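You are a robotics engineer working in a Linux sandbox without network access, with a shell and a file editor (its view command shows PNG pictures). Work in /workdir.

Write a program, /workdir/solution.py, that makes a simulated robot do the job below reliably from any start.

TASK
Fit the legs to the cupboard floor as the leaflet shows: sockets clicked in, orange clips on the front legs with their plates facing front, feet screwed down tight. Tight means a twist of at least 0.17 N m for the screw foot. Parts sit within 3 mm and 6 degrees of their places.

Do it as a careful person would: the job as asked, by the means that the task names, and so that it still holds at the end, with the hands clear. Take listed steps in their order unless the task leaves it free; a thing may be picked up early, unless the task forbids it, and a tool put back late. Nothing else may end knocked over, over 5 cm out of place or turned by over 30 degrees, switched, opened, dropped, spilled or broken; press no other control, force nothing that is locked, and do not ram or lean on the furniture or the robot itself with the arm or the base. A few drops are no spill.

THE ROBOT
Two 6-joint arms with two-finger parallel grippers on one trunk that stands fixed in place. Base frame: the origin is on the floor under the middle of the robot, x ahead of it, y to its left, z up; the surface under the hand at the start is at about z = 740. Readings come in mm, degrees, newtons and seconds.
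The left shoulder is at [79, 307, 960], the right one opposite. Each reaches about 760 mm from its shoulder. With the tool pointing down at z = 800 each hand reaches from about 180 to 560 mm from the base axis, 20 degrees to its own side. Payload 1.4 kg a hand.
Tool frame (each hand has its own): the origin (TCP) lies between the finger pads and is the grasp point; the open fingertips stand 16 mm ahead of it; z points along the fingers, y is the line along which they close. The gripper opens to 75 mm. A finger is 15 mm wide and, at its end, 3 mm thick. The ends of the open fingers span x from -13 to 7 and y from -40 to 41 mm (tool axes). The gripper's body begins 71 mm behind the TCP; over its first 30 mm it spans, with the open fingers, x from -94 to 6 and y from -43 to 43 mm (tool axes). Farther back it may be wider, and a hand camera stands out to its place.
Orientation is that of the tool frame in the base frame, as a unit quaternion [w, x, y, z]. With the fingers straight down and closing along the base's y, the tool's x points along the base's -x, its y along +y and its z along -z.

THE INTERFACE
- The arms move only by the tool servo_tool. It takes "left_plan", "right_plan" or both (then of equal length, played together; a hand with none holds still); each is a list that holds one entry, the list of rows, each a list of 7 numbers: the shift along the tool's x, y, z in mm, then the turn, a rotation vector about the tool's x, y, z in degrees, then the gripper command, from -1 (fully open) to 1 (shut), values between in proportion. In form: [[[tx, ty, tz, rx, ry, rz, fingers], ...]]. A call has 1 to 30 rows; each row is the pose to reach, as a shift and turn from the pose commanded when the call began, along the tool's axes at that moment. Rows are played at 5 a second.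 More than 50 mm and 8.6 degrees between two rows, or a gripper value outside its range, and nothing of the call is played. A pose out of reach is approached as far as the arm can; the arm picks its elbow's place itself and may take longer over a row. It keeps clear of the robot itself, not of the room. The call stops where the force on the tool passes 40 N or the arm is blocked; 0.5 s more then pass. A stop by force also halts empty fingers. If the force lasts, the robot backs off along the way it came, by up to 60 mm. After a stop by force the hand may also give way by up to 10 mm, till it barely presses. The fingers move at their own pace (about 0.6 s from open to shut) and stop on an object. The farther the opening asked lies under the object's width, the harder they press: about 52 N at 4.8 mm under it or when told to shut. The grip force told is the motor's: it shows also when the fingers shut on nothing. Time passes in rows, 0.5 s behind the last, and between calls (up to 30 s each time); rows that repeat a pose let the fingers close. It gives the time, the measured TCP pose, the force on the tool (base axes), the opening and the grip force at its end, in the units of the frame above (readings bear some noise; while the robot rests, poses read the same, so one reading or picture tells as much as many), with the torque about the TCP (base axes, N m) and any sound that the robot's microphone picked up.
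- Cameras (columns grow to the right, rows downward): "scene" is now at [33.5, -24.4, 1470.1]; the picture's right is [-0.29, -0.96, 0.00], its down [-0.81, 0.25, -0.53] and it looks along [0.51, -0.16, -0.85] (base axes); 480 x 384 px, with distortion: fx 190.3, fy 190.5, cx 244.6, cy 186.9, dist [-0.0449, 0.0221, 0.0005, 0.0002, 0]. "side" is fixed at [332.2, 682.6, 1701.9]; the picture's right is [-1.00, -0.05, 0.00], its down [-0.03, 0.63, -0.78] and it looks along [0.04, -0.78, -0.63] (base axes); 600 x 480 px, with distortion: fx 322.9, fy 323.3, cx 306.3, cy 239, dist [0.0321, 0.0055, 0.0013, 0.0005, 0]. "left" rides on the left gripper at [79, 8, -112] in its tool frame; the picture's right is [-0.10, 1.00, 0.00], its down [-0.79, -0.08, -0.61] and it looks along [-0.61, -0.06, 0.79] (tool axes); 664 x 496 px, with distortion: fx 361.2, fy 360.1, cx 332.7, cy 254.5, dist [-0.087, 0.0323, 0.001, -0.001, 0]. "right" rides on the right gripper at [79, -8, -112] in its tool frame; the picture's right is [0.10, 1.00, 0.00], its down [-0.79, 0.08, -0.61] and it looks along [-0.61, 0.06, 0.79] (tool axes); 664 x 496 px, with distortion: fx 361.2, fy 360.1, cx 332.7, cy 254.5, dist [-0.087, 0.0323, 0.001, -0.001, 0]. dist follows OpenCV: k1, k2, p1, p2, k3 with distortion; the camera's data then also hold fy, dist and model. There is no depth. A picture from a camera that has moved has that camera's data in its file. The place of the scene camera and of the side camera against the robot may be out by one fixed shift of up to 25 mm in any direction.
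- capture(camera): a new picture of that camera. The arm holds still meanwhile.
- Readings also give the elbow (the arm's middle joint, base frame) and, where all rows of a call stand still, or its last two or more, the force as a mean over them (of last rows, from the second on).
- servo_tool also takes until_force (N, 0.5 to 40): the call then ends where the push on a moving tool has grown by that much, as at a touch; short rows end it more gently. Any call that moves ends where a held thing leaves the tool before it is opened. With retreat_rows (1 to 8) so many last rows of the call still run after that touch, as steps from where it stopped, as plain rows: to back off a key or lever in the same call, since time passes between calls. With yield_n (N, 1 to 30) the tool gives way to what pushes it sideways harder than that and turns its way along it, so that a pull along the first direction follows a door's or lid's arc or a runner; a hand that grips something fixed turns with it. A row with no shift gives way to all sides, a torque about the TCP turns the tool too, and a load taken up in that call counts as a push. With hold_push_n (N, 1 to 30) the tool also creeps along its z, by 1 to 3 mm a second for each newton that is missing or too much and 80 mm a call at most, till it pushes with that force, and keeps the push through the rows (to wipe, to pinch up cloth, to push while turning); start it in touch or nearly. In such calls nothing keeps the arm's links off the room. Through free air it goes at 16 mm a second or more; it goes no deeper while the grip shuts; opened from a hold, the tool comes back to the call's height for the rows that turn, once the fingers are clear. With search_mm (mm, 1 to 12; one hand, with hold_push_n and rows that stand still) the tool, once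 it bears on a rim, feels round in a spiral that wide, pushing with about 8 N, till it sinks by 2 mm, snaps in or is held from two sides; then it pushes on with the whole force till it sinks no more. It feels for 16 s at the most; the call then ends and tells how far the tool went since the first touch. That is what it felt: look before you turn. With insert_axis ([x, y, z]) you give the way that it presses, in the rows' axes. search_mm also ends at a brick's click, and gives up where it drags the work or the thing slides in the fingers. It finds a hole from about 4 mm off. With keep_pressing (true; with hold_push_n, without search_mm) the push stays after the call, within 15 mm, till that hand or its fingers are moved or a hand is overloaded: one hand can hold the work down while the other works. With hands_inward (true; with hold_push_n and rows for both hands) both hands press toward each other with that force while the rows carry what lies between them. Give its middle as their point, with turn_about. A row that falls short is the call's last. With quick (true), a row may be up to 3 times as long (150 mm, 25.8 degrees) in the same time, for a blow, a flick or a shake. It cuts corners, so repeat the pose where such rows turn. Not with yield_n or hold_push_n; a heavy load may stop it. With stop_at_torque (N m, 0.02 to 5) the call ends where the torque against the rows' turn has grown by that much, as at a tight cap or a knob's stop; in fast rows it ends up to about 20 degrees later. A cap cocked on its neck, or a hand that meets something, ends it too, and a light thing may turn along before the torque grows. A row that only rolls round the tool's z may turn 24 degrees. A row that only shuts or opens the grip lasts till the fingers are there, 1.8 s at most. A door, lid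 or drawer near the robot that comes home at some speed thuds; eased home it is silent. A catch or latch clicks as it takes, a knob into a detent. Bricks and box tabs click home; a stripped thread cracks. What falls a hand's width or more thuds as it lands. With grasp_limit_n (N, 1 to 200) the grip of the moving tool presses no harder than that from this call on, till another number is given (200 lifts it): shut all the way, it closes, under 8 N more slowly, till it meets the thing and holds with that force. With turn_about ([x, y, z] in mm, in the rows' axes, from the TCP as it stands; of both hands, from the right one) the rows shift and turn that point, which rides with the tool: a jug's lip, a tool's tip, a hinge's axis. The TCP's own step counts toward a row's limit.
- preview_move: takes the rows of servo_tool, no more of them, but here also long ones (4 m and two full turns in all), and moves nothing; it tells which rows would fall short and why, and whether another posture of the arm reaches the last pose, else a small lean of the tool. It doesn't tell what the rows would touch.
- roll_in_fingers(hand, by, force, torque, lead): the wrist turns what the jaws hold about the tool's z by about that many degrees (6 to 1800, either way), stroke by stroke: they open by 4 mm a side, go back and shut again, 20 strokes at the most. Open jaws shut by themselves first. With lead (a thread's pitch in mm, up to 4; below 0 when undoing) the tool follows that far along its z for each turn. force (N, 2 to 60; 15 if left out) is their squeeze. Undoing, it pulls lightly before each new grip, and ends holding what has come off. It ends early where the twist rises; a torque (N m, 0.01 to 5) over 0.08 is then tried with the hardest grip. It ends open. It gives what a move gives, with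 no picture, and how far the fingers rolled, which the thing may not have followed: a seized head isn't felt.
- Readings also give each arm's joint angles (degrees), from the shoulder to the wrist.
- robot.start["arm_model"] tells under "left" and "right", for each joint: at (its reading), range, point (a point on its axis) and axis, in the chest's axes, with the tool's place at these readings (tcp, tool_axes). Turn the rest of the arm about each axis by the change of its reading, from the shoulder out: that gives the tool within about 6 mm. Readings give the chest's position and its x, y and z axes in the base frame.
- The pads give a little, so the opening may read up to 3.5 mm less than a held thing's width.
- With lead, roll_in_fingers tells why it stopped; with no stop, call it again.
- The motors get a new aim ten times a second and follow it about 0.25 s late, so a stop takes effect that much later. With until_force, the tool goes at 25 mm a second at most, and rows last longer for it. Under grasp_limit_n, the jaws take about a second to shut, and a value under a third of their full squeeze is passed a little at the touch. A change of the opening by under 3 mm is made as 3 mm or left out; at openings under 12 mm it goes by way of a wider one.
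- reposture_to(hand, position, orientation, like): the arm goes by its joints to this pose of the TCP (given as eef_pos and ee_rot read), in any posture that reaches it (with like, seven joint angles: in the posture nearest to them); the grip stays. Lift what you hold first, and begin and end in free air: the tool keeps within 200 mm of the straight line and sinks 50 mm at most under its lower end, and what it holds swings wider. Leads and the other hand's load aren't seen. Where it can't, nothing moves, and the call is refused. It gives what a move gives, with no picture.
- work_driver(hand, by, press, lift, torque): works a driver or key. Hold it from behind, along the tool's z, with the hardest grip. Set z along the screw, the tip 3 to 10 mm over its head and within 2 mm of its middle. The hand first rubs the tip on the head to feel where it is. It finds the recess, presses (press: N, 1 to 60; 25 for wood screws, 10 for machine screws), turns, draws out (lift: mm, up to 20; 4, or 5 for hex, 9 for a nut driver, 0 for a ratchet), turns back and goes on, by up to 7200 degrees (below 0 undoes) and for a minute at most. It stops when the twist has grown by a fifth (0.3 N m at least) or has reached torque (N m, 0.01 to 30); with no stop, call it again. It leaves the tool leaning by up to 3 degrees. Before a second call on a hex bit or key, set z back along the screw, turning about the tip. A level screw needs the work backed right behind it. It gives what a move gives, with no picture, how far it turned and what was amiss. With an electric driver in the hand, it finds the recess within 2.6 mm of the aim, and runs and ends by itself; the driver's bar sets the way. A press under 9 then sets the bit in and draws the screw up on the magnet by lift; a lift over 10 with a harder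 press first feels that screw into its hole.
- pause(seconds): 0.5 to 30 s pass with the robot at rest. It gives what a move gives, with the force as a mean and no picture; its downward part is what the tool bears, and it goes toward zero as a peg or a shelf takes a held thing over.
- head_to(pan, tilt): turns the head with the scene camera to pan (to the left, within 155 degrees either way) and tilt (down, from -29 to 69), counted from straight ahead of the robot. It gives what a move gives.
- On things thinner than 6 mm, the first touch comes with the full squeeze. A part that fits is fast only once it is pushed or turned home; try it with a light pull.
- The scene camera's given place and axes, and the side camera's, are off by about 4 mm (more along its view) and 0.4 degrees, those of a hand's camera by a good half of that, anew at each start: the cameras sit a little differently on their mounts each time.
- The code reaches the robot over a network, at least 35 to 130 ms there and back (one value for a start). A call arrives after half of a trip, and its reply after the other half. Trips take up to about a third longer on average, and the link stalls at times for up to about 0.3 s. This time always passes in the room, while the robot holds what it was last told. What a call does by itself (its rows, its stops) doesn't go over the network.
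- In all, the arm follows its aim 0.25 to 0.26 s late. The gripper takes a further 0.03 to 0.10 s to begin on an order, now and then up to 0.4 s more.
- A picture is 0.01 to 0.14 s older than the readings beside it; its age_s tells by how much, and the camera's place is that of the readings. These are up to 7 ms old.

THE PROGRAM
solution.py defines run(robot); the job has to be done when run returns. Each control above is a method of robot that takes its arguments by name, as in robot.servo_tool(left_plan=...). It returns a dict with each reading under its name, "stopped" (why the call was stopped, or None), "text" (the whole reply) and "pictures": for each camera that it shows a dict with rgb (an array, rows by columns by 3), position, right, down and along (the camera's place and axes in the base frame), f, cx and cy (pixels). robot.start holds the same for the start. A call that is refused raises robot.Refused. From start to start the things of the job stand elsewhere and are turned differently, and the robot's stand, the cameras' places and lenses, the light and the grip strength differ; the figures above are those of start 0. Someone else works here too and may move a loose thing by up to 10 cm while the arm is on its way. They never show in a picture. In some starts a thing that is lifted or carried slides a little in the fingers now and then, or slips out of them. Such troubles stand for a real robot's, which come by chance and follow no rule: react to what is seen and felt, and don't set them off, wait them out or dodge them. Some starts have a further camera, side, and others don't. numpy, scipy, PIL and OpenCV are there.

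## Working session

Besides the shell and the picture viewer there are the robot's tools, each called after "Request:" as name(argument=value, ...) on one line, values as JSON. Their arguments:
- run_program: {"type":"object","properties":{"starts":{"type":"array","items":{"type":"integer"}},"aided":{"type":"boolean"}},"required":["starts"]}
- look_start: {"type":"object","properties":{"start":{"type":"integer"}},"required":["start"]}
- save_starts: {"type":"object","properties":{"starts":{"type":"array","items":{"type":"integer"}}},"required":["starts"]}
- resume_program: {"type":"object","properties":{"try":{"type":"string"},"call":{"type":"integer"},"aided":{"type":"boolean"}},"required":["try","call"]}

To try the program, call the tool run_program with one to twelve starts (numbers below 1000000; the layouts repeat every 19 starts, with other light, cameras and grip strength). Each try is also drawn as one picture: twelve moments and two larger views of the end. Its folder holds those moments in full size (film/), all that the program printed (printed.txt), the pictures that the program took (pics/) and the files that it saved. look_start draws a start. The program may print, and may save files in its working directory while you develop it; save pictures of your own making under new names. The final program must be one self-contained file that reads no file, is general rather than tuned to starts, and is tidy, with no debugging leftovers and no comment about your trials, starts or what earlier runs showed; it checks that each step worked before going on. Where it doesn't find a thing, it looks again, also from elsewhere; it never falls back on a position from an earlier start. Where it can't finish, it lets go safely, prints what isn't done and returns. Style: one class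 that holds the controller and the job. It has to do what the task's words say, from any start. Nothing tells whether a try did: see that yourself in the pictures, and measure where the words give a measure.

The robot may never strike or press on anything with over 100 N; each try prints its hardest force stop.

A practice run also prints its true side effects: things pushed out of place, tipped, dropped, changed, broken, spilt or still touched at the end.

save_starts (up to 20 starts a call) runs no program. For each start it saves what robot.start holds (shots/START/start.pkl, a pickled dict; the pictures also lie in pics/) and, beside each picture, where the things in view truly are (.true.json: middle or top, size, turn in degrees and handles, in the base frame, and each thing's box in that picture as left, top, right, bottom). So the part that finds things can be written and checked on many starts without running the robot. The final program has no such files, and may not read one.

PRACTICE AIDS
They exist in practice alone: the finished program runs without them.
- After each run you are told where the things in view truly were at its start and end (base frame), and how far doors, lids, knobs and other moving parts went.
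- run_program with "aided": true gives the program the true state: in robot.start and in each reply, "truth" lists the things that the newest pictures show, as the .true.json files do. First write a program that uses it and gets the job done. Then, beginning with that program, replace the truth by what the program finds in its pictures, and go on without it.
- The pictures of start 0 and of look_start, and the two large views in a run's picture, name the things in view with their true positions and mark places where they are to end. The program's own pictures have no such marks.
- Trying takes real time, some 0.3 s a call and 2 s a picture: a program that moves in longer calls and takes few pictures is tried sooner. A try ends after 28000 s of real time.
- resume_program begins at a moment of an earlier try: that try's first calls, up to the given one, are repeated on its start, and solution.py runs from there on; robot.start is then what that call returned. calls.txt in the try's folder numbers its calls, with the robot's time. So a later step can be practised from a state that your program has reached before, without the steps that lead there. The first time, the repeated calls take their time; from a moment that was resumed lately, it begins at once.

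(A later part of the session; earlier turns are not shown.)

```bash
cd /workdir; cat src/d_robot*
```

```text
# ---------------------------------------------------------------- the controller

# What is learnt about each arm: joint offsets, base shift and lean, camera mount, joint flex, joint play.
OFFSET, BASE, MOUNT, FLEX, PLAY = slice(0, 6), slice(6, 11), slice(11, 17), slice(17, 21), slice(21, 27)
ARM_STATE = {"left": slice(0, 27), "right": slice(27, 54)}
FLOOR_STATE = slice(54, 57)
ARM_MEAN = np.r_[np.zeros(17), 0.04, 0.03, 0.65, 1.0, np.zeros(6)]
PLAY_SPREAD = 0.12
ARM_SPREAD = np.r_[1, 1, 1, 2.5, 2.5, 2.5, 7, 7, 5, 0.3, 0.4, 3, 2.5, 3, 0.3, 0.3, 0.3,
                   0.02, 0.05, 0.2, 0.3, [PLAY_SPREAD] * 6]
HEADINGS = np.arange(-180, 180, 7.5)
PITCHES = np.arange(-35, 56, 5.0)
LEANS = np.array([[tool_pose((0, 0, 0), h, p) @ shift(*-PAD) for p in PITCHES] for h in HEADINGS])
FLOOR_VIEWS = [((330, -110, 1000), 25, 5), ((320, -60, 960), 75, 5), ((340, -130, 950), -15, 15),
               ((430, -80, 940), 20, 30)]
SHELF_VIEW = ((185, -130, 930), 0, 0)
BENCH_VIEWS = [((480, -180, 980), -30, 20), ((360, -380, 940), 60, 30), ((440, -380, 980), 90, -10),
               ((240, -300, 980), 30, 0), ((240, -260, 980), -30, 0), ((270, -250, 990), 0, -20)]
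SEARCH_SPOTS = [(270, -100), (550, -100), (550, -330), (270, -350)]
GRASP_SPREAD = np.array([2.5, 0.7, 2.5, 0.7, 3, 0.7, 5])  # shifts and turns in the fingers, then the part's own turn
PECKS = box(np.arange(-4, 4.1, 0.4), np.arange(-4, 4.1, 0.4), [0])[:, :2]
BENCH_GRID = np.arange(165, 760, 4.0), np.arange(-500, 520, 4.0)


def catch_chance(misses, slack, blur):
    """How likely a part is to go in when it comes down this far off."""
    return 1 / (1 + np.exp((np.linalg.norm(misses, axis=-1) - slack) / blur))


class Setback(Exception):
    """A step went wrong in a way that calls for a new look and a new plan."""


class LegFitter:
    """Fits sockets, legs, clips and feet to the cupboard floor, guided by the hand cameras."""

    def __init__(self, robot):
        self.robot = robot
        self.now = dict(robot.start)
        self.mount = {}
        for hand in SIDE:
            picture = robot.start["pictures"][hand]
            axes = Rotation.from_matrix(np.c_[picture["right"], picture["down"], picture["along"]])
            self.mount[hand] = inverse(self.reading(hand)) @ pose(axes.as_matrix(), picture["position"])
        self.state = np.r_[ARM_MEAN, ARM_MEAN, 0, 0, 0]
        self.spread = np.diag(np.r_[ARM_SPREAD, ARM_SPREAD, 15, 15, 4] ** 2)
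        self.looked_at = {hand: self.joints(hand) for hand in SIDE}
        self.fingers = {hand: -1.0 for hand in SIDE}
        self.held = {hand: None for hand in SIDE}
        self.parts, self.tried, self.lost_at = [], [], {}
        self.clicks = self.setbacks = 0
        self.floor_known = False
        self.leaflets, self.jig, self.bench = [], None, None

    # ------------------------------------------------------------ where the hands truly are

    def reading(self, hand):
        w, x, y, z = self.now[hand + "_ee_rot"]
        return pose(Rotation.from_quat([x, y, z, w]).as_matrix(), self.now[hand + "_eef_pos"])

    def joints(self, hand):
        joints = arm_joints(hand, self.reading(hand))
        return np.delete(self.now[hand + "_joint angles"], 2) if np.isnan(joints).any() else joints

    def opening(self, hand):
        return self.now[hand + "_gripper_width"]

    def arm_errors(self, hand, joints, state):
        """What the joints truly stand at beyond their readings, and the true place of the arm's base."""
        own = state[ARM_STATE[hand]]
        flex = np.r_[0, own[FLEX], 0] * gravity_torques(hand, arm_frames(hand, joints))
        play = own[PLAY] * np.exp(-np.abs(joints - self.looked_at[hand]) / 3)
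        foot = shift(60, -300 * SIDE[hand], 960)
        return own[OFFSET] + flex + play, foot @ from_step(np.r_[own[BASE], 0]) @ inverse(foot)

    def tool(self, hand, joints=None, state=None):
        joints = self.joints(hand) if joints is None else joints
        errors, base = self.arm_errors(hand, joints, self.state if state is None else state)
        return base @ arm_frames(hand, joints + errors)[-1]

    def joints_for(self, hand, tool):
        """The joint readings at which the tool truly has this pose."""
        joints = arm_joints(hand, tool)
        for _ in range(2):
            errors, base = self.arm_errors(hand, np.nan_to_num(joints, nan=45), self.state)
            joints = arm_joints(hand, inverse(base) @ tool) - errors
        return joints

    def rough_joints(self, hand, tools):
        """The joints' true angles at many true tool poses, and roughly what they read there."""
        errors, base = self.arm_errors(hand, np.array([0.0, 40, 70, 50, 90, 0]), self.state)
        angles = arm_joints(hand, inverse(base) @ tools)
        return angles, angles - errors

    def room(self, hand, tools):
        """Roughly how many degrees the joints have left at true tool poses."""
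        angles, readings = self.rough_joints(hand, tools)
        room = np.minimum(readings - JOINT_LOW, JOINT_HIGH - readings).min(-1)
        return np.nan_to_num(np.minimum(room, angles[..., 2] - JOINT_LOW[2]), nan=-90)

    def robot_gap(self, hand, tools, opening):
        """How near the hand comes to the robot itself: truly, or by the readings, which the controller goes by."""
        read, points = arm_frames(hand, self.rough_joints(hand, tools)[1])[-1], gripper_points(opening)
        return np.fmin(to_robot(apply_each(tools, points)), to_robot(apply_each(read, points))).min(-1)

    def camera_mount(self, hand, state):
        return from_step(state[ARM_STATE[hand]][MOUNT]) @ self.mount[hand]

    def camera(self, view, state):
        return self.tool(view.hand, view.joints, state) @ self.camera_mount(view.hand, state)

    def floor(self, state=None):
        x, y, yaw = (self.state if state is None else state)[FLOOR_STATE]
        return upright(x, y, FLOOR_TOP, yaw)

    def seat(self, name, corner):
        return self.floor() @ shift(*CORNERS[corner], KINDS[name].seat)

    def pose_of(self, part):
        return part.pose if part.corner is None else self.seat(part.name, part.corner) @ part.pose

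    def middle_of(self, part):
        return apply(self.pose_of(part), [0, 0, part.kind.height / 2])

    def ground_height(self, places):
        local = (np.asarray(places)[..., :2] - self.floor()[:2, 3]) @ self.floor()[:2, :2]
        return np.where(np.all(np.abs(local) < FLOOR_HALF, -1), FLOOR_TOP, TABLE)

    def loose(self, name=None):
        return [p for p in self.parts if p.corner is None and name in (None, p.name) and not self.in_hand(p)]

    def in_hand(self, part):
        return any(part is held for held in self.held.values())

    def forget(self, part, near):
        """Strikes a part off as lost and notes where to look for it first."""
        self.parts = [p for p in self.parts if p is not part]
        self.lost_at[part.name] = np.array(near)

    def fitted(self, name, corner):
        return next((p for p in self.parts if p.name == name and p.corner == corner), None)

    def stack(self, corner):
        return [p for p in self.parts if p.corner == corner]

    def open_corners(self, name):
        return [c for c in range(KINDS[name].count) if not any(p.name == name and p.done for p in self.stack(c))]

    def missing(self, name):
        return KINDS[name].count - sum(part.name == name for part in self.parts)

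    # ------------------------------------------------------------ looking

    def photograph(self, hand):
        view = make_view(self.robot.capture(camera=hand)["pictures"][hand])
        view.hand, view.joints, view.opening = hand, self.joints(hand), self.opening(hand)
        view.ground_height = self.ground_height
        self.forget_play(view)
        self.aim(view)
        return view

    def forget_play(self, view):
        """The play in a joint is new once the joint has moved."""
        kept = np.ones(len(self.state))
        kept[ARM_STATE[view.hand]][PLAY] = np.exp(-np.abs(view.joints - self.looked_at[view.hand]) / 3)
        self.state *= kept
        self.spread = self.spread * np.outer(kept, kept) + np.diag((1 - kept ** 2) * PLAY_SPREAD ** 2)
        self.looked_at[view.hand] = view.joints

    def aim(self, view):
        """Sets a view's camera pose and its mask of the robot itself from what is known now."""
        view.camera = self.camera(view, self.state)
        view.from_world, view.from_tool = inverse(view.camera), inverse(self.camera_mount(view.hand, self.state))
        view.robot = paint(view, shelf_mask(view), gripper_solids(view.opening), view.from_tool, 3)

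    def to_camera(self, view, part):
        return view.from_tool @ part.grasp if part is self.held[view.hand] else view.from_world @ self.pose_of(part)

    def mask(self, view, ignore=(), subject=None):
        """The robot and the known parts, but for those to ignore and those that a subject stands out against."""
        mask = view.robot.copy()
        for part in self.parts:
            if any(part is other for other in ignore) or (self.in_hand(part) and part is not self.held[view.hand]):
                continue
            to_camera = self.to_camera(view, part)
            if subject is not None and subject.kind.shape.tone != part.kind.shape.tone:
                if apply(to_camera, [0, 0, part.kind.height])[2] > self.to_camera(view, subject)[2, 3]:
                    continue
            paint(view, mask, part.kind.solids, to_camera, 4)
        return mask

    def measure(self, view, shape, predict, mask, reaches, start=None):
        """Fits a shape whose camera-frame pose is predict(state); gives the fit and the state that it points to."""
        state = self.state
        for _ in range(3):
            expected = predict(state)
            slopes = np.stack([to_step(inverse(expected) @ predict(state + d)) for d in 1e-3 * np.eye(len(state))], 1)
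            slopes /= 1e-3
            mean = slopes @ (self.state - state)
            covariance = slopes @ self.spread @ slopes.T + np.diag([0.01] * 3 + [0.0004] * 3)
            first = None if start is None else to_step(inverse(expected) @ start) - mean
            fit = fit_shape(view, shape, lambda x: expected @ from_step(mean + x), covariance, mask, first, reaches)
            gain = self.spread @ slopes.T @ np.linalg.inv(covariance)
            state, start, reaches = self.state + gain @ fit.x, fit.to_camera, reaches[-2:]
            if fit.support < 0.6 or np.linalg.norm((mean + fit.x)[3:]) < 1:
                break
        fit.surprise = np.sqrt(fit.x @ np.linalg.solve(covariance, fit.x))
        fit.state, fit.spread = state, self.spread - gain @ (covariance - fit.covariance) @ gain.T
        return fit

    def learn(self, view, fit):
        self.state, self.spread = fit.state, (fit.spread + fit.spread.T) / 2
        from_tool, part = view.from_tool, self.held[view.hand]
        self.aim(view)
        if part is not None:
            part.grasp = inverse(view.from_tool) @ from_tool @ part.grasp

    def see_fingers(self, view):
        """Learns how the camera sits on the gripper from the open fingers."""
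        mask, shape = view.robot * 0, make_shape("dark", finger_solids(view.opening))
        mask[290:] = 1
        fit = self.measure(view, shape, lambda state: inverse(self.camera_mount(view.hand, state)), mask,
                           (9, 6, 4, 3, 2.5), slide_shape(view, shape, view.from_tool, mask, 22)[1])
        if fit.support > 0.7:
            self.learn(view, fit)
        return fit.support > 0.7

    def see_shelf(self, view):
        """Ties what is seen to the robot itself by its shelf's edge, in a view from over the shelf."""
        xs, ys = np.arange(-24, 24, 0.5), view.camera[1, 3] + np.arange(-70, 71, 5)
        spots = apply(view.from_world, box(xs, ys, [0]) + SHELF_EDGE).reshape(len(xs), len(ys), 3)
        grey, orange = (sample(image, project(view, spots)) for image in (view.grey, view.orange))
        change = np.abs(grey[4:] / (grey[:-4] + 1) - 1) + np.abs(orange[4:] - orange[:-4]) > 0.09
        firsts = np.where(change.any(0), change.argmax(0) + 4, -np.inf)
        middle = np.median(firsts)
        if middle < 6 or np.mean(np.abs(firsts - middle) < 6) < 0.6:
            return

        def edge_x(state):
            camera = self.camera(view, state)
            sight = camera[:3, :3] @ spots[min(int(middle), len(xs) - 1), len(ys) // 2]
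            return camera[0, 3] + sight[0] * (SHELF_EDGE[2] - camera[2, 3]) / sight[2]

        found = edge_x(self.state)
        slopes = np.array([edge_x(self.state + d) - found for d in 1e-3 * np.eye(len(self.state))]) / 1e-3
        gain = self.spread @ slopes / (slopes @ self.spread @ slopes + 1.5 ** 2)
        self.learn(view, Record(state=self.state + gain * (SHELF_EDGE[0] - found),
                                spread=self.spread - np.outer(gain, slopes @ self.spread)))

    def floor_shape(self, holes):
        """The floor, with or without its free holes, and the black parts fitted so far, which are also returned."""
        shape, shown = make_shape("dark", [], [], [rectangle(*FLOOR_HALF, 0)]), []
        for corner, (x, y) in enumerate(CORNERS):
            socket, leg = self.fitted("socket", corner), self.fitted("leg", corner)
            if socket is None and holes:
                shape.ground += [circle(3.9, 0, 12)[::-1] + peg + [x, y, 0] for peg in PEGS]
            for part in (p for p in (socket, leg) if p is not None and p.done):
                placed = shift(x, y, part.kind.seat) @ part.pose
                shape.solids += [apply(placed, solid) for solid in part.kind.shape.solids]
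                shape.marks += [apply(placed, mark) for mark in part.kind.shape.marks if leg is None]
                shown.append(part)
        return shape, shown

    def fit_floor(self, view, start=None):
        """Fits the floor where it is expected or, first by its rim alone, from a rough camera-frame pose."""
        def predict(state):
            return inverse(self.camera(view, state)) @ self.floor(state)

        shape, shown = self.floor_shape(holes=True)
        mask = self.mask(view, shown)
        if start is not None:
            rim = self.floor_shape(holes=False)[0]
            start = self.measure(view, rim, predict, mask, (30, 22, 16, 11, 7, 5, 3), start).to_camera
        return self.measure(view, shape, predict, mask, (7, 5, 3, 2.5), start)

    def loosen_floor(self, mm, degrees):
        self.spread[FLOOR_STATE, FLOOR_STATE] += np.diag([mm, mm, degrees]) ** 2

    def see_floor(self, view):
        """Corrects the arm and the floor from a view. True if the floor was seen about where it is held to be."""
        fit = self.fit_floor(view)
        if fit.count >= 60 and (fit.support < 0.7 or fit.surprise > 4.5):
            before, play = self.spread.copy(), np.arange(len(self.state))[ARM_STATE[view.hand]][PLAY]
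            self.loosen_floor(3, 1.2)
            self.spread[play, play] += 0.6 ** 2
            shape, shown = self.floor_shape(holes=False)
< truncated lines 287-452 >
...ar.append(to_box(apply(inverse(self.floor()), points), -np.r_[FLOOR_HALF, 30], np.r_[FLOOR_HALF, 0]))
        if self.jig is not None:
            near += [to_box(points - self.jig[:3, 3], *bounds) for bounds in JIG_BOXES]
        bounds = points.min(0, initial=np.inf) - 96, points.max(0, initial=-np.inf) + 96
        for part in self.parts:
            x, y, z = middle = self.middle_of(part)
            around = np.all((bounds[0] < middle) & (middle < bounds[1]))
            if around and not self.in_hand(part) and not any(part is other for other in ignore):
                bottom = z - part.kind.height / 2
                near += [to_post(points, x, y, radius, bottom + top) for radius, top in part.kind.tiers]
        gaps[low] = np.min(near, 0)
        return gaps.min(-1)

    def widest(self, hand):
        return max(self.opening(hand), 37.5 * (1 - self.fingers[hand]))

    def load_points(self, hand):
        """Points over the hand and what it holds, in the tool's frame."""
        points, part = gripper_points(self.widest(hand)), self.held[hand]
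        if part is not None:
            rings = [circle(radius, z, 10) for radius, top in KINDS[part.name].tiers for z in (0, top / 2, top)]
            points = np.r_[points, apply(part.grasp, np.concatenate(rings))]
        return points

    def load_gap(self, hand, tools):
        """How near the hand or what it holds comes to the robot itself at true tool poses."""
        placed = apply_each(tools, self.load_points(hand))
        return np.minimum(to_robot(placed).min(-1), self.robot_gap(hand, tools, self.widest(hand)))

    def raised(self, hand, tool, height):
        """Joints for the tool lifted to a height, shifted or leant as far as the arm needs for that."""
        outward = tool[:2, 3] - [60, -300 * SIDE[hand]]
        outward /= np.linalg.norm(outward)
        options, changes = [], itertools.product(range(-80, 200, 20), range(0, 41, 5))
        for back, lean in sorted(changes, key=lambda change: abs(change[0]) + 4 * change[1]):
            leant = from_step([0, 0, 0, outward[1] * lean, -outward[0] * lean, 0])[:3, :3] @ tool[:3, :3]
            options.append(pose(leant, np.r_[tool[:2, 3] - back * outward, max(height, tool[2, 3])]))
        for option in np.array(options)[self.room(hand, np.array(options)) > 3]:
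            if self.load_gap(hand, option) > 10:
                return self.joints_for(hand, option)
        return None

    def ascent(self, hand, tool, height):
        """Joints on the way from a pose up to a height: first out from under the robot's shelf, then up."""
        if tool[2, 3] >= height:
            return []
        upward = np.array([shift(z=z) @ tool for z in np.linspace(0, height - tool[2, 3], 8)])
        out = next((x for x in range(0, 120, 8) if self.load_gap(hand, shift(x) @ upward).min() > 8), 0)
        tool = shift(out) @ tool
        return [self.joints_for(hand, tool)][:out] + [self.raised(hand, tool, height)]

    def route(self, hand, goal):
        """Joint readings along a clear way to the goal, or None."""
        start, first, last = self.tool(hand), self.joints(hand), self.joints_for(hand, goal)
        if np.isnan(last).any():
            return None
        points, best = self.load_points(hand), (6, None)

        def gaps_at(tools):
            return np.minimum(self.clearance(apply_each(tools, points)), self.load_gap(hand, tools))

        tips = apply_each(np.array([start, goal]), points)
        ends, moves = gaps_at(np.array([start, goal])), tips[1] - tips[0]
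        cruise = TABLE + 110 + max(start[2, 3] - tips[0, :, 2].min(), goal[2, 3] - tips[1, :, 2].min())
        heights = list(np.arange(cruise, cruise + 130, 25)) + [cruise - 25, cruise - 50, 0]
        if np.linalg.norm(moves, axis=1).max() < 80 or np.linalg.norm(moves[:, :2], axis=1).max() < 30:
            heights.insert(0, 0)
        for tuck, height in itertools.product((0, 130), heights):
            via = [self.raised(hand, shift(-tuck) @ self.tool(hand, (first + last) / 2), height)] if tuck else []
            stops = [first, *self.ascent(hand, start, height), *via, *self.ascent(hand, goal, height)[::-1], last]
            if any(stop is None or np.isnan(stop).any() for stop in stops):
                continue
            way = self.way_through(hand, stops)
            tools = np.array([self.tool(hand, joints) for joints in way])
            placed, gaps = apply_each(tools, points), gaps_at(tools)
            moved = [np.linalg.norm(placed - placed[i], axis=-1).min(-1) for i in (0, -1)]
            gap = gaps[gaps < np.minimum(ends[0] + 0.15 * moved[0], ends[1] + 0.15 * moved[1]) - 3].min(initial=30)
            if gap >= 25:
                return way
            best = max(best, (gap, way), key=lambda option: option[0])
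        return best[1]

    @staticmethod
    def way_through(hand, stops):
        way = stops[:1]
        for a, b in zip(stops, stops[1:]):
            length = np.linalg.norm((arm_frames(hand, a)[-1] - arm_frames(hand, b)[-1])[:3, 3])
            way += list(np.linspace(a, b, int(max(length / 12, np.abs(b - a).max() / 3)) + 2)[1:])
        return way

    # ------------------------------------------------------------ moving

    def servo(self, hand, steps, **options):
        rows = [[float(v) for v in step] + [self.fingers[hand]] for step in steps]
        try:
            reply = self.robot.servo_tool(**{hand + "_plan": [rows]}, **options)
        except self.robot.Refused as refusal:
            raise Setback(f"a move was refused ({refusal})") from refusal
        self.now.update(reply)
        self.clicks += any(word in str(reply.get("heard")) for word in ("snap", "click"))
        part = self.held[hand]
        if part is not None and self.opening(hand) < part.kind.width - 6:
            self.held[hand] = None
            self.forget(part, self.tool(hand)[:2, 3])
            raise Setback(f"a {part.name} slipped out of the fingers")
        return reply

    def follow(self, hand, way, stride=32.0, **options):
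        """Plays a fine list of joint readings in rows of at most stride mm. False if it was stopped."""
        poses, rows = [self.reading(hand)] + [arm_frames(hand, joints)[-1] for joints in way], []
        last = poses[0]
        for here, following in zip(poses[1:], poses[2:] + [None]):
            step = None if following is None else to_step(inverse(last) @ following)
            if step is None or np.linalg.norm(step[:3]) > stride or np.linalg.norm(step[3:]) > 8:
                pieces = int(np.max(np.linalg.norm(to_step(inverse(last) @ here).reshape(2, 3), axis=1) / [45, 8])) + 1
                rows += [between(last, here, (i + 1) / pieces) for i in range(pieces)]
                last = here
        origin = poses[0]
        while rows:
            count = 1
            while count < min(len(rows), 30) and np.linalg.norm(to_step(inverse(origin) @ rows[count])[3:]) < 60:
                count += 1
            if self.servo(hand, [to_step(inverse(origin) @ row) for row in rows[:count]], **options)["stopped"]:
                return False
            origin, rows = rows[count - 1], rows[count:]
        return True

    def travel(self, hand, goal):
        """Goes to a true tool pose clear of everything known, the other arm out of the way."""
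        for _ in range(2):
            way = self.route(hand, goal)
            if way is None:
                return False
            self.follow(hand, way)
            miss = to_step(inverse(goal) @ self.tool(hand))
            if np.linalg.norm(miss[:3]) < 8 and np.linalg.norm(miss[3:]) < 4:
                return True
        return False

    def line(self, hand, goal, stride=12.0, **options):
        """Goes straight to a nearby true tool pose."""
        start = self.tool(hand)
        size = np.linalg.norm(to_step(inverse(start) @ goal).reshape(2, 3), axis=1)
        count = int(max(size[0] / stride, size[1] / 6)) + 1
        way = [self.joints_for(hand, between(start, goal, (i + 1) / count)) for i in range(count)]
        way = [joints for joints in way if not np.isnan(joints).any()]
        return self.follow(hand, way, stride, **options) and len(way) == count

    def settle(self, hand, goal, point=PAD, mm=0.7, degrees=0.7, tries=6, **options):
        """Goes to a nearby pose and corrects for the joints' friction, judged at a tool point."""
        for _ in range(tries):
            if not self.line(hand, goal, **options):
                return False
            here = self.tool(hand)
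            miss = (apply(goal, point) - apply(here, point)) * [1, 1, 0.5]
            if np.linalg.norm(miss) < mm and np.linalg.norm(to_step(inverse(goal) @ here)[3:]) < degrees:
                return True
        return np.linalg.norm(miss) < 3 * mm

    def set_fingers(self, hand, opening, **options):
        self.fingers[hand] = float(np.clip(1 - opening / 37.5, -1, 1))
        return self.servo(hand, [np.zeros(6)], **options)

    def park(self, hand):
        goal = tool_pose((270, -400 * SIDE[hand], 970), -25 * SIDE[hand], 0)
        return np.linalg.norm((goal - self.tool(hand))[:3, 3]) < 20 or self.travel(hand, goal)

    def take_turn(self, hand):
        """Sends the other arm out of this one's way."""
        return self.park("left" if hand == "right" else "right")

    # ------------------------------------------------------------ the survey

    def look_from(self, hand, position, heading, pitch):
        """A view from a pose given as for the right hand; the left takes its mirror image."""
        x, y, z = position
        goal = tool_pose((x, y * SIDE[hand], z), heading * SIDE[hand], pitch)
        joints = self.raised(hand, goal, z)
        if joints is not None:
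            self.travel(hand, self.tool(hand, joints))
        return self.photograph(hand)

    def look_at(self, hand, point, distance, heading=None):
        """A view of a point from about that far, along about that heading if one is given; None if out of reach."""
        aim = apply(self.camera_mount(hand, self.state), np.array([0, -0.25, 0.97]) * distance)
        tools = shift(*point) @ LEANS @ shift(*PAD) @ shift(*-aim)
        costs = self.awkwardness(hand, tools, 75, 0, [], wanted=40) + (PITCHES / 15) ** 2
        costs += self.blindness(hand, tools, (max(point[0] - distance / 4, SHELF_EDGE[0]), point[1], TABLE))
        if heading is not None:
            costs += (wrap(HEADINGS - heading)[:, None] / 25) ** 2
        best = np.unravel_index(costs.argmin(), costs.shape)
        if np.isinf(costs[best]) or not self.take_turn(hand) or not self.travel(hand, tools[best]):
            return None
        return self.photograph(hand)

    def survey(self):
        """Learns the arms' errors on the floor's holes and finds the parts."""
        views = []
        for hand in SIDE:
            self.park(hand)
        for hand in SIDE:
            self.take_turn(hand)
            fingers_seen = learnt = False
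            for outlook in FLOOR_VIEWS + [SHELF_VIEW] + BENCH_VIEWS:
                view = self.look_from(hand, *outlook)
                fingers_seen = fingers_seen or self.see_fingers(view)
                if learnt:
                    self.see_floor(view)
                else:
                    learnt = self.floor_known and self.search_floor(view, False) or self.search_floor(view, True)
                if outlook is SHELF_VIEW:
                    self.see_shelf(view)
                views.append(view)
        if not self.floor_known:
            return False
        for view in views:
            self.aim(view)
        for name in ("leg", "socket", "clip", "foot"):
            self.find_parts(views, name, self.guesses(views, [KINDS[name]], *BENCH_GRID))
        self.find_leaflet(views)
        self.find_jig(views)
        borne = np.array([*apply(self.floor(), rectangle(*FLOOR_HALF, 0)), *(p.pose[:3, 3] for p in self.parts)])
        self.bench = cv2.convexHull(borne[:, :2].astype(np.float32))  # the table surely reaches this far
        for name in KINDS:
            if self.missing(name):
                self.search(name)
        return True

    def find_strays(self, views, name, xs, ys):
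        """Looks for missing parts however they may have come to rest, also on their corners."""
        kind = KINDS[name]
        guesses = [(kind, self.seat(name, corner) @ shift(z=z)) for corner in self.open_corners(name)
                   for z in (THREAD_START * (name == "foot"), kind.travel) if self.fitted(name, corner) is None]
        if kind.shape.tone == "dark" and xs[0] < SHADE_REACH:  # no dark part stands out in the shelf's shadow
            spots = box([SHELF_HIGH[0] + 17], ys[::4], [TABLE])
            guesses += [(kind, shift(*spot)) for spot in spots if self.clearance(spot[None] + [0, 0, 30]) > 10]
        for kinds in [kind], [k for k in DROPPED if k.name == name]:
            guesses += self.guesses(views, kinds, xs, ys)
        return self.find_parts(views, name, guesses)

    def search(self, name):
        """Looks for the missing parts of a name: round the place where one was lost, then all over the bench."""
        near, views = self.lost_at.pop(name, None), []

        def look(hand, x, y, distance, heading):
            view = self.look_at(hand, (x, y, TABLE), distance, heading)
            if view is not None:
                self.see_floor(view)
                views.append(view)

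        def find(hand, xs, ys):
            fallen = [part for part in self.find_strays(views, name, xs, ys) if part.kind is not KINDS[name]]
            for part in fallen:
                look(hand, *self.middle_of(part)[:2], 230, None)
            if fallen:
                self.parts = [p for p in self.parts if not any(p is part for part in fallen)]
                self.find_strays(views, name, xs, ys)

        if near is not None:
            hand, span = "left" if near[1] > 0 else "right", np.arange(-170, 171, 4.0)
            self.set_fingers(hand, 75)
            for heading in (-45, 45, 0):
                look(hand, *near, 380, heading)
            find(hand, near[0] + span, near[1] + span)
        for hand in SIDE:
            if self.missing(name):
                self.set_fingers(hand, 75)
                for (x, y), heading in itertools.product(SEARCH_SPOTS, (-30, 60)):
                    look(hand, x, y * SIDE[hand], 340, (heading - 20 * (self.setbacks % 4)) * SIDE[hand])
                find(hand, *BENCH_GRID)

    def find_floor(self, view):
        """True if a view shows the floor where it is expected; else the floor is looked for anew from farther off."""
        if self.see_floor(view):
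            return True
        middle = self.floor()[:3, 3]
        for heading in (0, 45, -45):
            view = self.look_at(view.hand, middle, 420, heading) or view
            if self.see_floor(view) or self.search_floor(view, True):
                return False
        raise Setback("the cupboard floor can't be made out")
```

```bash
cd /workdir; cat dev/stat.py; python3 dev/stat.py 032; ls runs | tail -40; cat dev/x6.py | head -120
```

```text
import sys,re,glob
for d in sorted(glob.glob(f'/workdir/runs/{int(sys.argv[1]):03d}_start*')):
    out=[];cur=None
    for l in open(d+'/log.txt'):
        if l.startswith('PLAN'): w=l.replace('[',' ').replace(']',' ').split(); cur=[w[1][0]+w[8][0]+w[4][0]+w[6].split('.')[0],[]]; out.append(cur)
        m=re.match(r'  PUSH \d+ rel \[(.*?)\]',l)
        if m and cur: cur[1].append([float(x) for x in m.group(1).split()])
    print(d.split('start')[1],' '.join(f'{a}:{len(b)}' for a,b in out))
201 s0l-20:2 s2l-20:1 s3l-25:1 s1r-30:0 s1r-35:29 s1r-20:0 s1r-20:1 l0r-15:1 l2r-20:1 l1r-25:1 l3l-25:1 c0r-15:1 c1r-25:1 f0l-25:1 f2l-20:1 f3l-30:1 f1l-40:1
205 s2l-20:1 s3r-30:1 s1l-30:1 s0l-15:1 l2r-35:1 l3r-20:1 l0r-20:1 l1r-15:1 c1r-20:1 c0r-20:1 f1l-25:1 f0l-20:1 f3l-40:1 f2l-20:1
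206 s1l-20:1 s0l-15:1 s2l-25:1 s3l-40:1 l3r-30:1 l1r-20:1 l0r-30:1 l2l-30:1 c1r-15:1 c0r-35:1 f2l-25:1 f1l-25:1 f0l-15:1 f3l-45:1
208 s0l-20:1 s1l-30:7 s3r-35:1 s2l-30:1 l1r-20:1 l0r-30:1 l2l-35:1 l3r-30:1 c1r-20:1 c0r-30:1 f1l-30:1 f0l-15:17 f0l-20:1 f3r-35:2 f2l-30:2
028_start101
028_start103
028_start105
028_start107
028_start109
028_start111
028_start79
028_start96
028_start97
028_start99
029_start100
029_start102
029_start104
029_start106
029_start107
029_start97
029_start98
029_start99
030_start108
030_start110
030_start112
030_start113
030_start114
030_start115
031_start200
031_start201
031_start202
031_start203
031_start204
031_start205
031_start206
031_start207
031_start208
031_start209
031_start210
031_start211
032_start201
032_start205
032_start206
032_start208
def run(robot):
    go(LegFitter(Rec(robot)))
```

```bash
cd /workdir; grep -v "^   held\|^   measure\|servo\|settle" runs/032_start208/log.txt | cut -c1-200 | sed -n '/CHECKPOINT.*clip/,$p'
```

```text
CHECKPOINT 260 350.2 clip
PLAN clip [ 355.4 -286.8] right 52.5 -20 -> 1 cost 1.7 0.9s
   locate p68 clip 0 sup 0.95 n 214 [-1.1  1.8  0. ] 1.0 true ([348.0, -292.0, 748.0], -40.0, 0)
PICKED right clip w 35.1 # 267 360.4
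STROKES (1,) right 0.0 67.5 -82.5
  PUSH 14 rel [-0.6  1.3 -1. ] yaw 3.1 tilt 0.3 snap # 278
  INSPECT p72 clip 1 True sup 0.99 n 68 [ 0.1  1.  -1.6 -0.5 -0.  -0.2] z -1.6 yaw 2.9 true ([408.0, -129.0, 807.0], -86.0, 0) -88.0
CHECKPOINT 281 377.2 clip
PLAN clip [ 610.8 -299.3] right -30.0 -30 -> 0 cost 2.8 0.3s
   locate p73 clip 0 sup 0.98 n 207 [-0.2  0.1  0. ] -0.5 true ([601.0, -296.0, 748.0], -123.0, 0)
PICKED right clip w 35.1 # 289 387.0
STROKES (0,) left 0.0 15.0 -135.0
  PUSH 14 rel [-0.2  1.4 -0.9] yaw 3.0 tilt 0.7 snap # 300
  INSPECT p77 clip 0 True sup 1.00 n 80 [ 0.   1.1 -1.  -0.4  0.   0.1] z -1.0 yaw 3.2 true ([403.0, 81.0, 807.0], -85.0, 0) -88.0
CHECKPOINT 303 407.3 foot
PLAN foot [448.5 273.3] left -7.5 -30 -> 1 cost 2.5 2.3s
   locate p78 foot 0 sup 1.00 n 107 [-0.3 -0.3  0. ] -0.0 true ([448.0, 272.0, 756.0], -93.0, 0)
PICKED left foot w 48.6 # 311 423.4
  PUSH 8 rel [ 1.3  0.4 16.1] yaw -0.1 tilt 0.0 snap # 322
  INSPECT p82 foot 1 True sup 0.89 n 218 [-0.3 -0.2  0.6  0.1  0.1 -0. ] z 16.3 yaw -0.0 true ([416.0, -128.0, 864.0], -133.0, 0) -88.0
STROKES (1,) right 0.0 67.5 -82.5
  INSPECT p84 foot 1 True sup 0.85 n 247 [-0.3 -0.5 -0.3  0.3  0.1 -0. ] z 16.0 yaw -0.0 true ([416.0, -128.0, 864.0], -133.0, 0) -88.0
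  INSPECT p85 foot 1 True sup 0.86 n 245 [-0.2 -0.7  0.   0.4  0.2  0. ] z 14.4 yaw 0.0 true ([416.0, -128.0, 862.0], 78.0, 0) -88.0
  INSPECT p86 foot 1 True sup 0.86 n 248 [-0.1 -0.8 -0.1  0.3  0.1  0. ] z 12.7 yaw 0.0 true ([416.0, -128.0, 861.0], -71.0, 0) -88.0
  INSPECT p87 foot 1 True sup 0.87 n 247 [-0.1 -0.8  0.   0.4  0.1  0. ] z 11.0 yaw 0.0 true ([416.0, -128.0, 859.0], 140.0, 0) -88.0
  INSPECT p88 foot 1 True sup 0.87 n 247 [-0.1 -0.7  0.1  0.4  0.2 -0. ] z 9.4 yaw -0.0 true ([416.0, -128.0, 857.0], -8.0, 0) -88.0
  INSPECT p89 foot 1 True sup 0.85 n 247 [ 0.  -0.8 -0.2  0.5  0.2  0. ] z 7.6 yaw 0.0 true ([416.0, -128.0, 856.0], -157.0, 0) -88.0
  INSPECT p90 foot 1 True sup 0.86 n 247 [-0.  -0.8  0.1  0.5  0.2  0. ] z 6.0 yaw 0.0 true ([416.0, -128.0, 854.0], 54.0, 0) -88.0
  INSPECT p91 foot 1 True sup 0.88 n 249 [ 0.1 -0.9 -0.1  0.5  0.1 -0. ] z 4.3 yaw -0.0 true ([416.0, -128.0, 852.0], -94.0, 0) -88.0
  INSPECT p92 foot 1 True sup 0.89 n 248 [ 0.  -0.9  0.   0.5  0.1  0. ] z 2.7 yaw 0.0 true ([416.0, -128.0, 851.0], 117.0, 0) -88.0
  INSPECT p93 foot 1 True sup 0.84 n 248 [-0.  -0.9  0.   0.5  0.2 -0. ] z 1.1 yaw -0.0 true ([416.0, -128.0, 849.0], -33.0, 0) -88.0
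  INSPECT p94 foot 1 True sup 0.86 n 250 [ 0.1 -0.6 -0.1  0.5  0.3  0. ] z -0.0 yaw 0.0 true ([416.0, -128.0, 848.0], -125.0, 0) -88.0
SCREWED 1 [('foot', ([416.0, -128.0, 848.0], -132.0, 0)), ('leg', ([416.0, -128.0, 809.0], -89.0, 0)), ('clip', ([408.0, -128.0, 807.0], -87.0, 0)), ('floor', ([488.0, -21.0, 749.0], -88.0, 0))]
CHECKPOINT 413 587.1 foot
PLAN foot [509.7 346.5] left -37.5 -15 -> 0 cost 1.6 1.2s
   locate p95 foot 0 sup 1.00 n 109 [-0.5  0.5  0. ] -0.0 true ([509.0, 345.0, 756.0], -97.0, 0)
PICKED left foot w 48.3 # 424 602.3
  PUSH 8 rel [-1.4 -0.8 24.1] yaw -0.2 tilt 0.6 snap # 434
  PUSH 8 rel [-1.1 -0.5 25. ] yaw -0.1 tilt 0.0 snap # 437
  PUSH 8 rel [-1.3 -1.8 23.9] yaw -0.2 tilt 0.4 snap # 440
  PUSH 8 rel [ 1.2 -0.3 25.2] yaw 0.1 tilt 0.1 snap # 450
  PUSH 8 rel [-0.2 -0.4 21.3] yaw 0.1 tilt 0.2 snap # 456
  PUSH 8 rel [ 0.2  1.3 25. ] yaw 0.1 tilt 0.3 snap # 463
  PUSH 8 rel [-1.7 -0.5 21.3] yaw -0.0 tilt 0.4 snap # 469
  PUSH 8 rel [ 0.  -2.2 25.3] yaw -0.2 tilt 0.2 snap # 473
  PUSH 8 rel [ 0.7  0.5 25.4] yaw 0.1 tilt 0.5 snap # 477
  PUSH 8 rel [-0.2  0.6 25.7] yaw -0.1 tilt 0.6 snap # 485
  PUSH 8 rel [-1.6 -1.5 21.8] yaw 0.1 tilt 0.4 snap # 493
  PUSH 16 rel [-1.1 -1.1 21.4] yaw 0.1 tilt 0.6 snap # 494
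  PUSH 8 rel [ 0.8 -2.4 22.3] yaw -0.1 tilt 0.5 snap # 502
  PUSH 8 rel [ 0.7  0.6 26. ] yaw -0.0 tilt 0.6 snap # 513
  PUSH 8 rel [-1.1 -3.6 25.9] yaw 0.2 tilt 0.3 snap # 519
  PUSH 8 rel [-2.8 -0.5 22.2] yaw -0.0 tilt 0.5 snap # 526
SETBACK the foot would not go in # 527 p 102 687.5
  PUSH 8 rel [-118.8  -48.4  -85.5] yaw 0.2 tilt 0.2 snap # 533
SETDOWN True [360. 200. 740.] # 535
CHECKPOINT 535 696.7 foot
PLAN foot [360.2 313.5] left 7.5 -20 -> 0 cost 1.5 1.2s
   locate p104 foot 0 sup 0.99 n 108 [-0.2 -0.3  0. ] -0.0 true ([359.0, 312.0, 756.0], 20.0, 0)
PICKED left foot w 48.3 # 542 705.6
  PUSH 8 rel [ 0.8 -0.4 15.4] yaw -0.4 tilt 0.2 snap # 549
  INSPECT p108 foot 0 True sup 0.84 n 228 [ 0.2 -0.5  0.1  0.4 -0.3 -0. ] z 15.8 yaw -0.0 true ([410.0, 82.0, 864.0], -15.0, 0) -88.0
STROKES (0,) left 0.0 15.0 -135.0
  INSPECT p110 foot 0 True sup 0.83 n 245 [-0.6 -0.7 -0.4  0.7 -0.   0. ] z 15.4 yaw 0.0 true ([410.0, 82.0, 864.0], -15.0, 0) -88.0
  INSPECT p111 foot 0 True sup 0.88 n 244 [-0.2 -0.8  0.3  0.7 -0.   0. ] z 14.1 yaw 0.0 true ([410.0, 82.0, 862.0], -164.0, 0) -88.0
  INSPECT p112 foot 0 True sup 0.89 n 246 [-0.1 -0.8  0.1  0.7 -0.1  0. ] z 12.5 yaw 0.0 true ([410.0, 82.0, 861.0], 47.0, 0) -88.0
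  INSPECT p113 foot 0 True sup 0.84 n 247 [-0.2 -0.9 -0.1  0.8  0.   0. ] z 10.8 yaw 0.0 true ([410.0, 82.0, 859.0], -102.0, 0) -88.0
  INSPECT p114 foot 0 True sup 0.86 n 246 [-0.1 -0.9 -0.   0.6 -0.   0. ] z 9.1 yaw 0.0 true ([410.0, 82.0, 857.0], 109.0, 0) -88.0
  INSPECT p115 foot 0 True sup 0.85 n 245 [-0.4 -0.8 -0.1  0.6 -0.   0. ] z 7.4 yaw 0.0 true ([410.0, 82.0, 856.0], -39.0, 0) -88.0
  INSPECT p116 foot 0 True sup 0.87 n 249 [-0.1 -1.   0.1  0.6 -0.2  0. ] z 5.8 yaw 0.0 true ([410.0, 82.0, 854.0], 172.0, 0) -88.0
  INSPECT p117 foot 0 True sup 0.86 n 245 [-0.1 -0.8  0.   0.7  0.   0. ] z 4.2 yaw 0.0 true ([410.0, 82.0, 852.0], 24.0, 0) -88.0
  INSPECT p118 foot 0 True sup 0.85 n 244 [-0.3 -0.7 -0.1  0.7 -0.   0. ] z 2.4 yaw 0.0 true ([410.0, 82.0, 851.0], -125.0, 0) -88.0
  INSPECT p119 foot 0 True sup 0.85 n 246 [-0.3 -1.   0.   0.6 -0.  -0. ] z 0.8 yaw -0.0 true ([410.0, 82.0, 849.0], 86.0, 0) -88.0
  INSPECT p120 foot 0 True sup 0.85 n 248 [-0.2 -0.8 -0.2  0.7  0.  -0. ] z -0.2 yaw -0.0 true ([410.0, 82.0, 848.0], -7.0, 0) -88.0
SCREWED 0 [('foot', ([410.0, 82.0, 848.0], -17.0, 0)), ('leg', ([410.0, 82.0, 809.0], 0.0, 0)), ('clip', ([403.0, 81.0, 807.0], -79.0, 0)), ('floor', ([489.0, -21.0, 749.0], -88.0, 0))]
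CHECKPOINT 632 851.6 foot
PLAN foot [360.3 200.4] right 60.0 -35 -> 3 cost 2.9 0.6s
   locate p121 foot 0 sup 0.99 n 107 [ 3.7 -1.3  0. ] 0.0 true ([363.0, 198.0, 756.0], -65.0, 0)
PICKED right foot w 48.6 # 644 871.5
  PUSH 8 rel [-0.3 -0.3 23.9] yaw 0.1 tilt 0.2 snap # 654
  PUSH 8 rel [-0.  -0.  15.1] yaw -0.2 tilt 0.4 snap # 658
  INSPECT p125 foot 3 True sup 0.85 n 215 [-0.2  0.3  0.1 -0.2 -0.1 -0. ] z 15.8 yaw -0.0 true ([576.0, -123.0, 864.0], -107.0, 0) -88.0
STROKES (3,) right 35.0 67.5 -30.0
  INSPECT p127 foot 3 True sup 0.85 n 222 [ 0.2  0.   0.5 -0.2 -0.  -0. ] z 16.3 yaw -0.0 true ([576.0, -123.0, 864.0], -107.0, 0) -88.0
  INSPECT p128 foot 3 True sup 0.85 n 224 [ 0.2  0.2  0.1 -0.1 -0.1  0. ] z 15.3 yaw 0.0 true ([576.0, -123.0, 863.0], 156.0, 0) -88.0
  INSPECT p129 foot 3 True sup 0.87 n 223 [ 0.2  0.1  0.1 -0.  -0.1  0. ] z 14.4 yaw 0.0 true ([576.0, -123.0, 862.0], 59.0, 0) -88.0
  INSPECT p130 foot 3 True sup 0.85 n 223 [ 0.2  0.1  0.2 -0.1 -0.1 -0. ] z 13.4 yaw -0.0 true ([576.0, -123.0, 861.0], -37.0, 0) -88.0
  INSPECT p131 foot 3 True sup 0.86 n 222 [ 0.2  0.2 -0.1 -0.  -0.  -0. ] z 12.2 yaw -0.0 true ([576.0, -123.0, 860.0], -134.0, 0) -88.0
  INSPECT p132 foot 3 True sup 0.89 n 222 [ 0.4  0.1  0.1 -0.1  0.   0. ] z 11.3 yaw 0.0 true ([576.0, -123.0, 859.0], 130.0, 0) -88.0
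  INSPECT p133 foot 3 True sup 0.89 n 222 [-0.1  0.2 -0.4 -0.  -0.   0. ] z 9.7 yaw 0.0 true ([576.0, -123.0, 858.0], 33.0, 0) -88.0
  INSPECT p134 foot 3 True sup 0.86 n 222 [ 0.2  0.4  0.2 -0.1 -0.1  0. ] z 8.8 yaw 0.0 true ([576.0, -123.0, 857.0], -63.0, 0) -88.0
  INSPECT p135 foot 3 True sup 0.87 n 222 [-0.2  0.5 -0.5 -0.1 -0.   0. ] z 7.3 yaw 0.0 true ([576.0, -123.0, 856.0], -159.0, 0) -88.0
  INSPECT p136 foot 3 True sup 0.81 n 223 [-0.1  0.4  0.1 -0.  -0.   0. ] z 6.4 yaw 0.0 true ([576.0, -123.0, 854.0], 104.0, 0) -88.0
  INSPECT p137 foot 3 True sup 0.86 n 219 [-0.3  0.4 -0.  -0.1 -0.   0. ] z 5.2 yaw 0.0 true ([576.0, -123.0, 853.0], 8.0, 0) -88.0
  INSPECT p138 foot 3 True sup 0.85 n 222 [-0.2  0.3  0.2 -0.2 -0.  -0. ] z 4.4 yaw -0.0 true ([576.0, -123.0, 852.0], -88.0, 0) -88.0
  INSPECT p139 foot 3 True sup 0.81 n 223 [-0.3  0.4 -0.2 -0.1 -0.  -0. ] z 3.1 yaw -0.0 true ([576.0, -124.0, 851.0], 176.0, 0) -88.0
  INSPECT p140 foot 3 True sup 0.82 n 222 [-0.2  0.5 -0.2 -0.  -0.   0. ] z 1.8 yaw 0.0 true ([576.0, -123.0, 850.0], 79.0, 0) -88.0
  INSPECT p141 foot 3 True sup 0.86 n 222 [-0.3  0.5 -0.1 -0.2  0.   0. ] z 0.7 yaw 0.0 true ([576.0, -123.0, 849.0], -18.0, 0) -88.0
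  INSPECT p142 foot 3 True sup 0.85 n 220 [-0.3  0.5 -0.  -0.  -0.   0. ] z -0.0 yaw 0.0 true ([576.0, -124.0, 848.0], -99.0, 0) -88.0
SCREWED 3 [('foot', ([576.0, -123.0, 848.0], -108.0, 0)), ('leg', ([576.0, -123.0, 809.0], -89.0, 0)), ('clip', ([408.0, -128.0, 807.0], -88.0, 0)), ('floor', ([489.0, -21.0, 749.0], -88.0, 0))]
CHECKPOINT 786 1071.4 foot
PLAN foot [598.  290.9] left -0.0 -30 -> 2 cost 2.5 0.1s
   locate p143 foot 0 sup 1.00 n 110 [-0.9 -0.1  0. ] 0.0 true ([598.0, 289.0, 756.0], -67.0, 0)
PICKED left foot w 48.3 # 795 1085.6
  PUSH 8 rel [ 0.8  1.2 24.9] yaw 0.3 tilt 0.2 snap # 806
  PUSH 8 rel [ 0.6 -0.1 14.9] yaw -0.5 tilt 0.2 snap # 814
  INSPECT p147 foot 2 True sup 0.91 n 223 [-0.   0.1  0.2  0.1 -0.  -0. ] z 15.9 yaw -0.0 true ([571.0, 87.0, 864.0], -90.0, 0) -88.0
STROKES (2,) left 40.0 30.0 -75.0
  INSPECT p149 foot 2 True sup 0.88 n 216 [-0.2  0.   0.4  0.1  0.1 -0. ] z 16.3 yaw -0.0 true ([571.0, 87.0, 864.0], -90.0, 0) -88.0
  INSPECT p150 foot 2 True sup 0.75 n 219 [ 0.1 -0.1 -0.3  0.3  0.   0. ] z 14.9 yaw 0.0 true ([570.0, 87.0, 863.0], 167.0, 0) -88.0
  INSPECT p151 foot 2 True sup 0.75 n 218 [-0.2  0.  -0.1  0.2 -0.  -0. ] z 13.7 yaw -0.0 true ([570.0, 87.0, 862.0], 63.0, 0) -88.0
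  INSPECT p152 foot 2 True sup 0.78 n 218 [-0.  -0.1  0.1  0.2  0.   0. ] z 12.6 yaw 0.0 true ([570.0, 87.0, 861.0], -40.0, 0) -88.0
  INSPECT p153 foot 2 True sup 0.79 n 214 [-0.1  0.1 -0.1  0.2  0.   0. ] z 11.4 yaw 0.0 true ([570.0, 87.0, 859.0], -144.0, 0) -88.0
  INSPECT p154 foot 2 True sup 0.76 n 215 [-0.  -0.1  0.1  0.1  0.   0. ] z 10.3 yaw 0.0 true ([570.0, 87.0, 858.0], 112.0, 0) -88.0
  INSPECT p155 foot 2 True sup 0.76 n 215 [-0.   0.2 -0.2  0.2 -0.   0. ] z 9.0 yaw 0.0 true ([570.0, 87.0, 857.0], 8.0, 0) -88.0
  INSPECT p156 foot 2 True sup 0.78 n 217 [ 0.1 -0.2  0.2  0.1  0.1  0. ] z 8.0 yaw 0.0 true ([570.0, 87.0, 856.0], -96.0, 0) -88.0
  INSPECT p157 foot 2 True sup 0.75 n 217 [-0.   0.1 -0.1  0.2 -0.1  0. ] z 6.7 yaw 0.0 true ([570.0, 87.0, 855.0], 161.0, 0) -88.0
  INSPECT p158 foot 2 True sup 0.75 n 216 [-0.1 -0.   0.1  0.1  0.2 -0. ] z 5.7 yaw -0.0 true ([570.0, 87.0, 854.0], 58.0, 0) -88.0
  INSPECT p159 foot 2 True sup 0.75 n 215 [-0.   0.2 -0.1  0.1 -0.1  0. ] z 4.5 yaw 0.0 true ([570.0, 87.0, 853.0], -47.0, 0) -88.0
  INSPECT p160 foot 2 True sup 0.72 n 217 [-0.2  0.1  0.   0.1  0.1 -0. ] z 3.3 yaw -0.0 true ([570.0, 87.0, 851.0], -151.0, 0) -88.0
  INSPECT p161 foot 2 True sup 0.77 n 216 [-0.1  0.4 -0.2  0.1 -0.1  0. ] z 2.0 yaw 0.0 true ([570.0, 87.0, 850.0], 105.0, 0) -88.0
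  INSPECT p162 foot 2 True sup 0.73 n 215 [-0.1  0.3  0.1  0.2  0.   0. ] z 0.9 yaw 0.0 true ([570.0, 87.0, 849.0], 1.0, 0) -88.0
  INSPECT p163 foot 2 True sup 0.78 n 217 [ 0.2 -0.   0.1  0.2 -0.1  0. ] z 0.1 yaw 0.0 true ([570.0, 87.0, 848.0], -81.0, 0) -88.0
SCREWED 2 [('foot', ([570.0, 87.0, 848.0], -91.0, 0)), ('leg', ([570.0, 87.0, 809.0], -89.0, 0)), ('clip', ([403.0, 81.0, 807.0], -79.0, 0)), ('floor', ([489.0, -21.0, 749.0], -88.0, 0))]
END 1289.3 939 163 cpu 51
```

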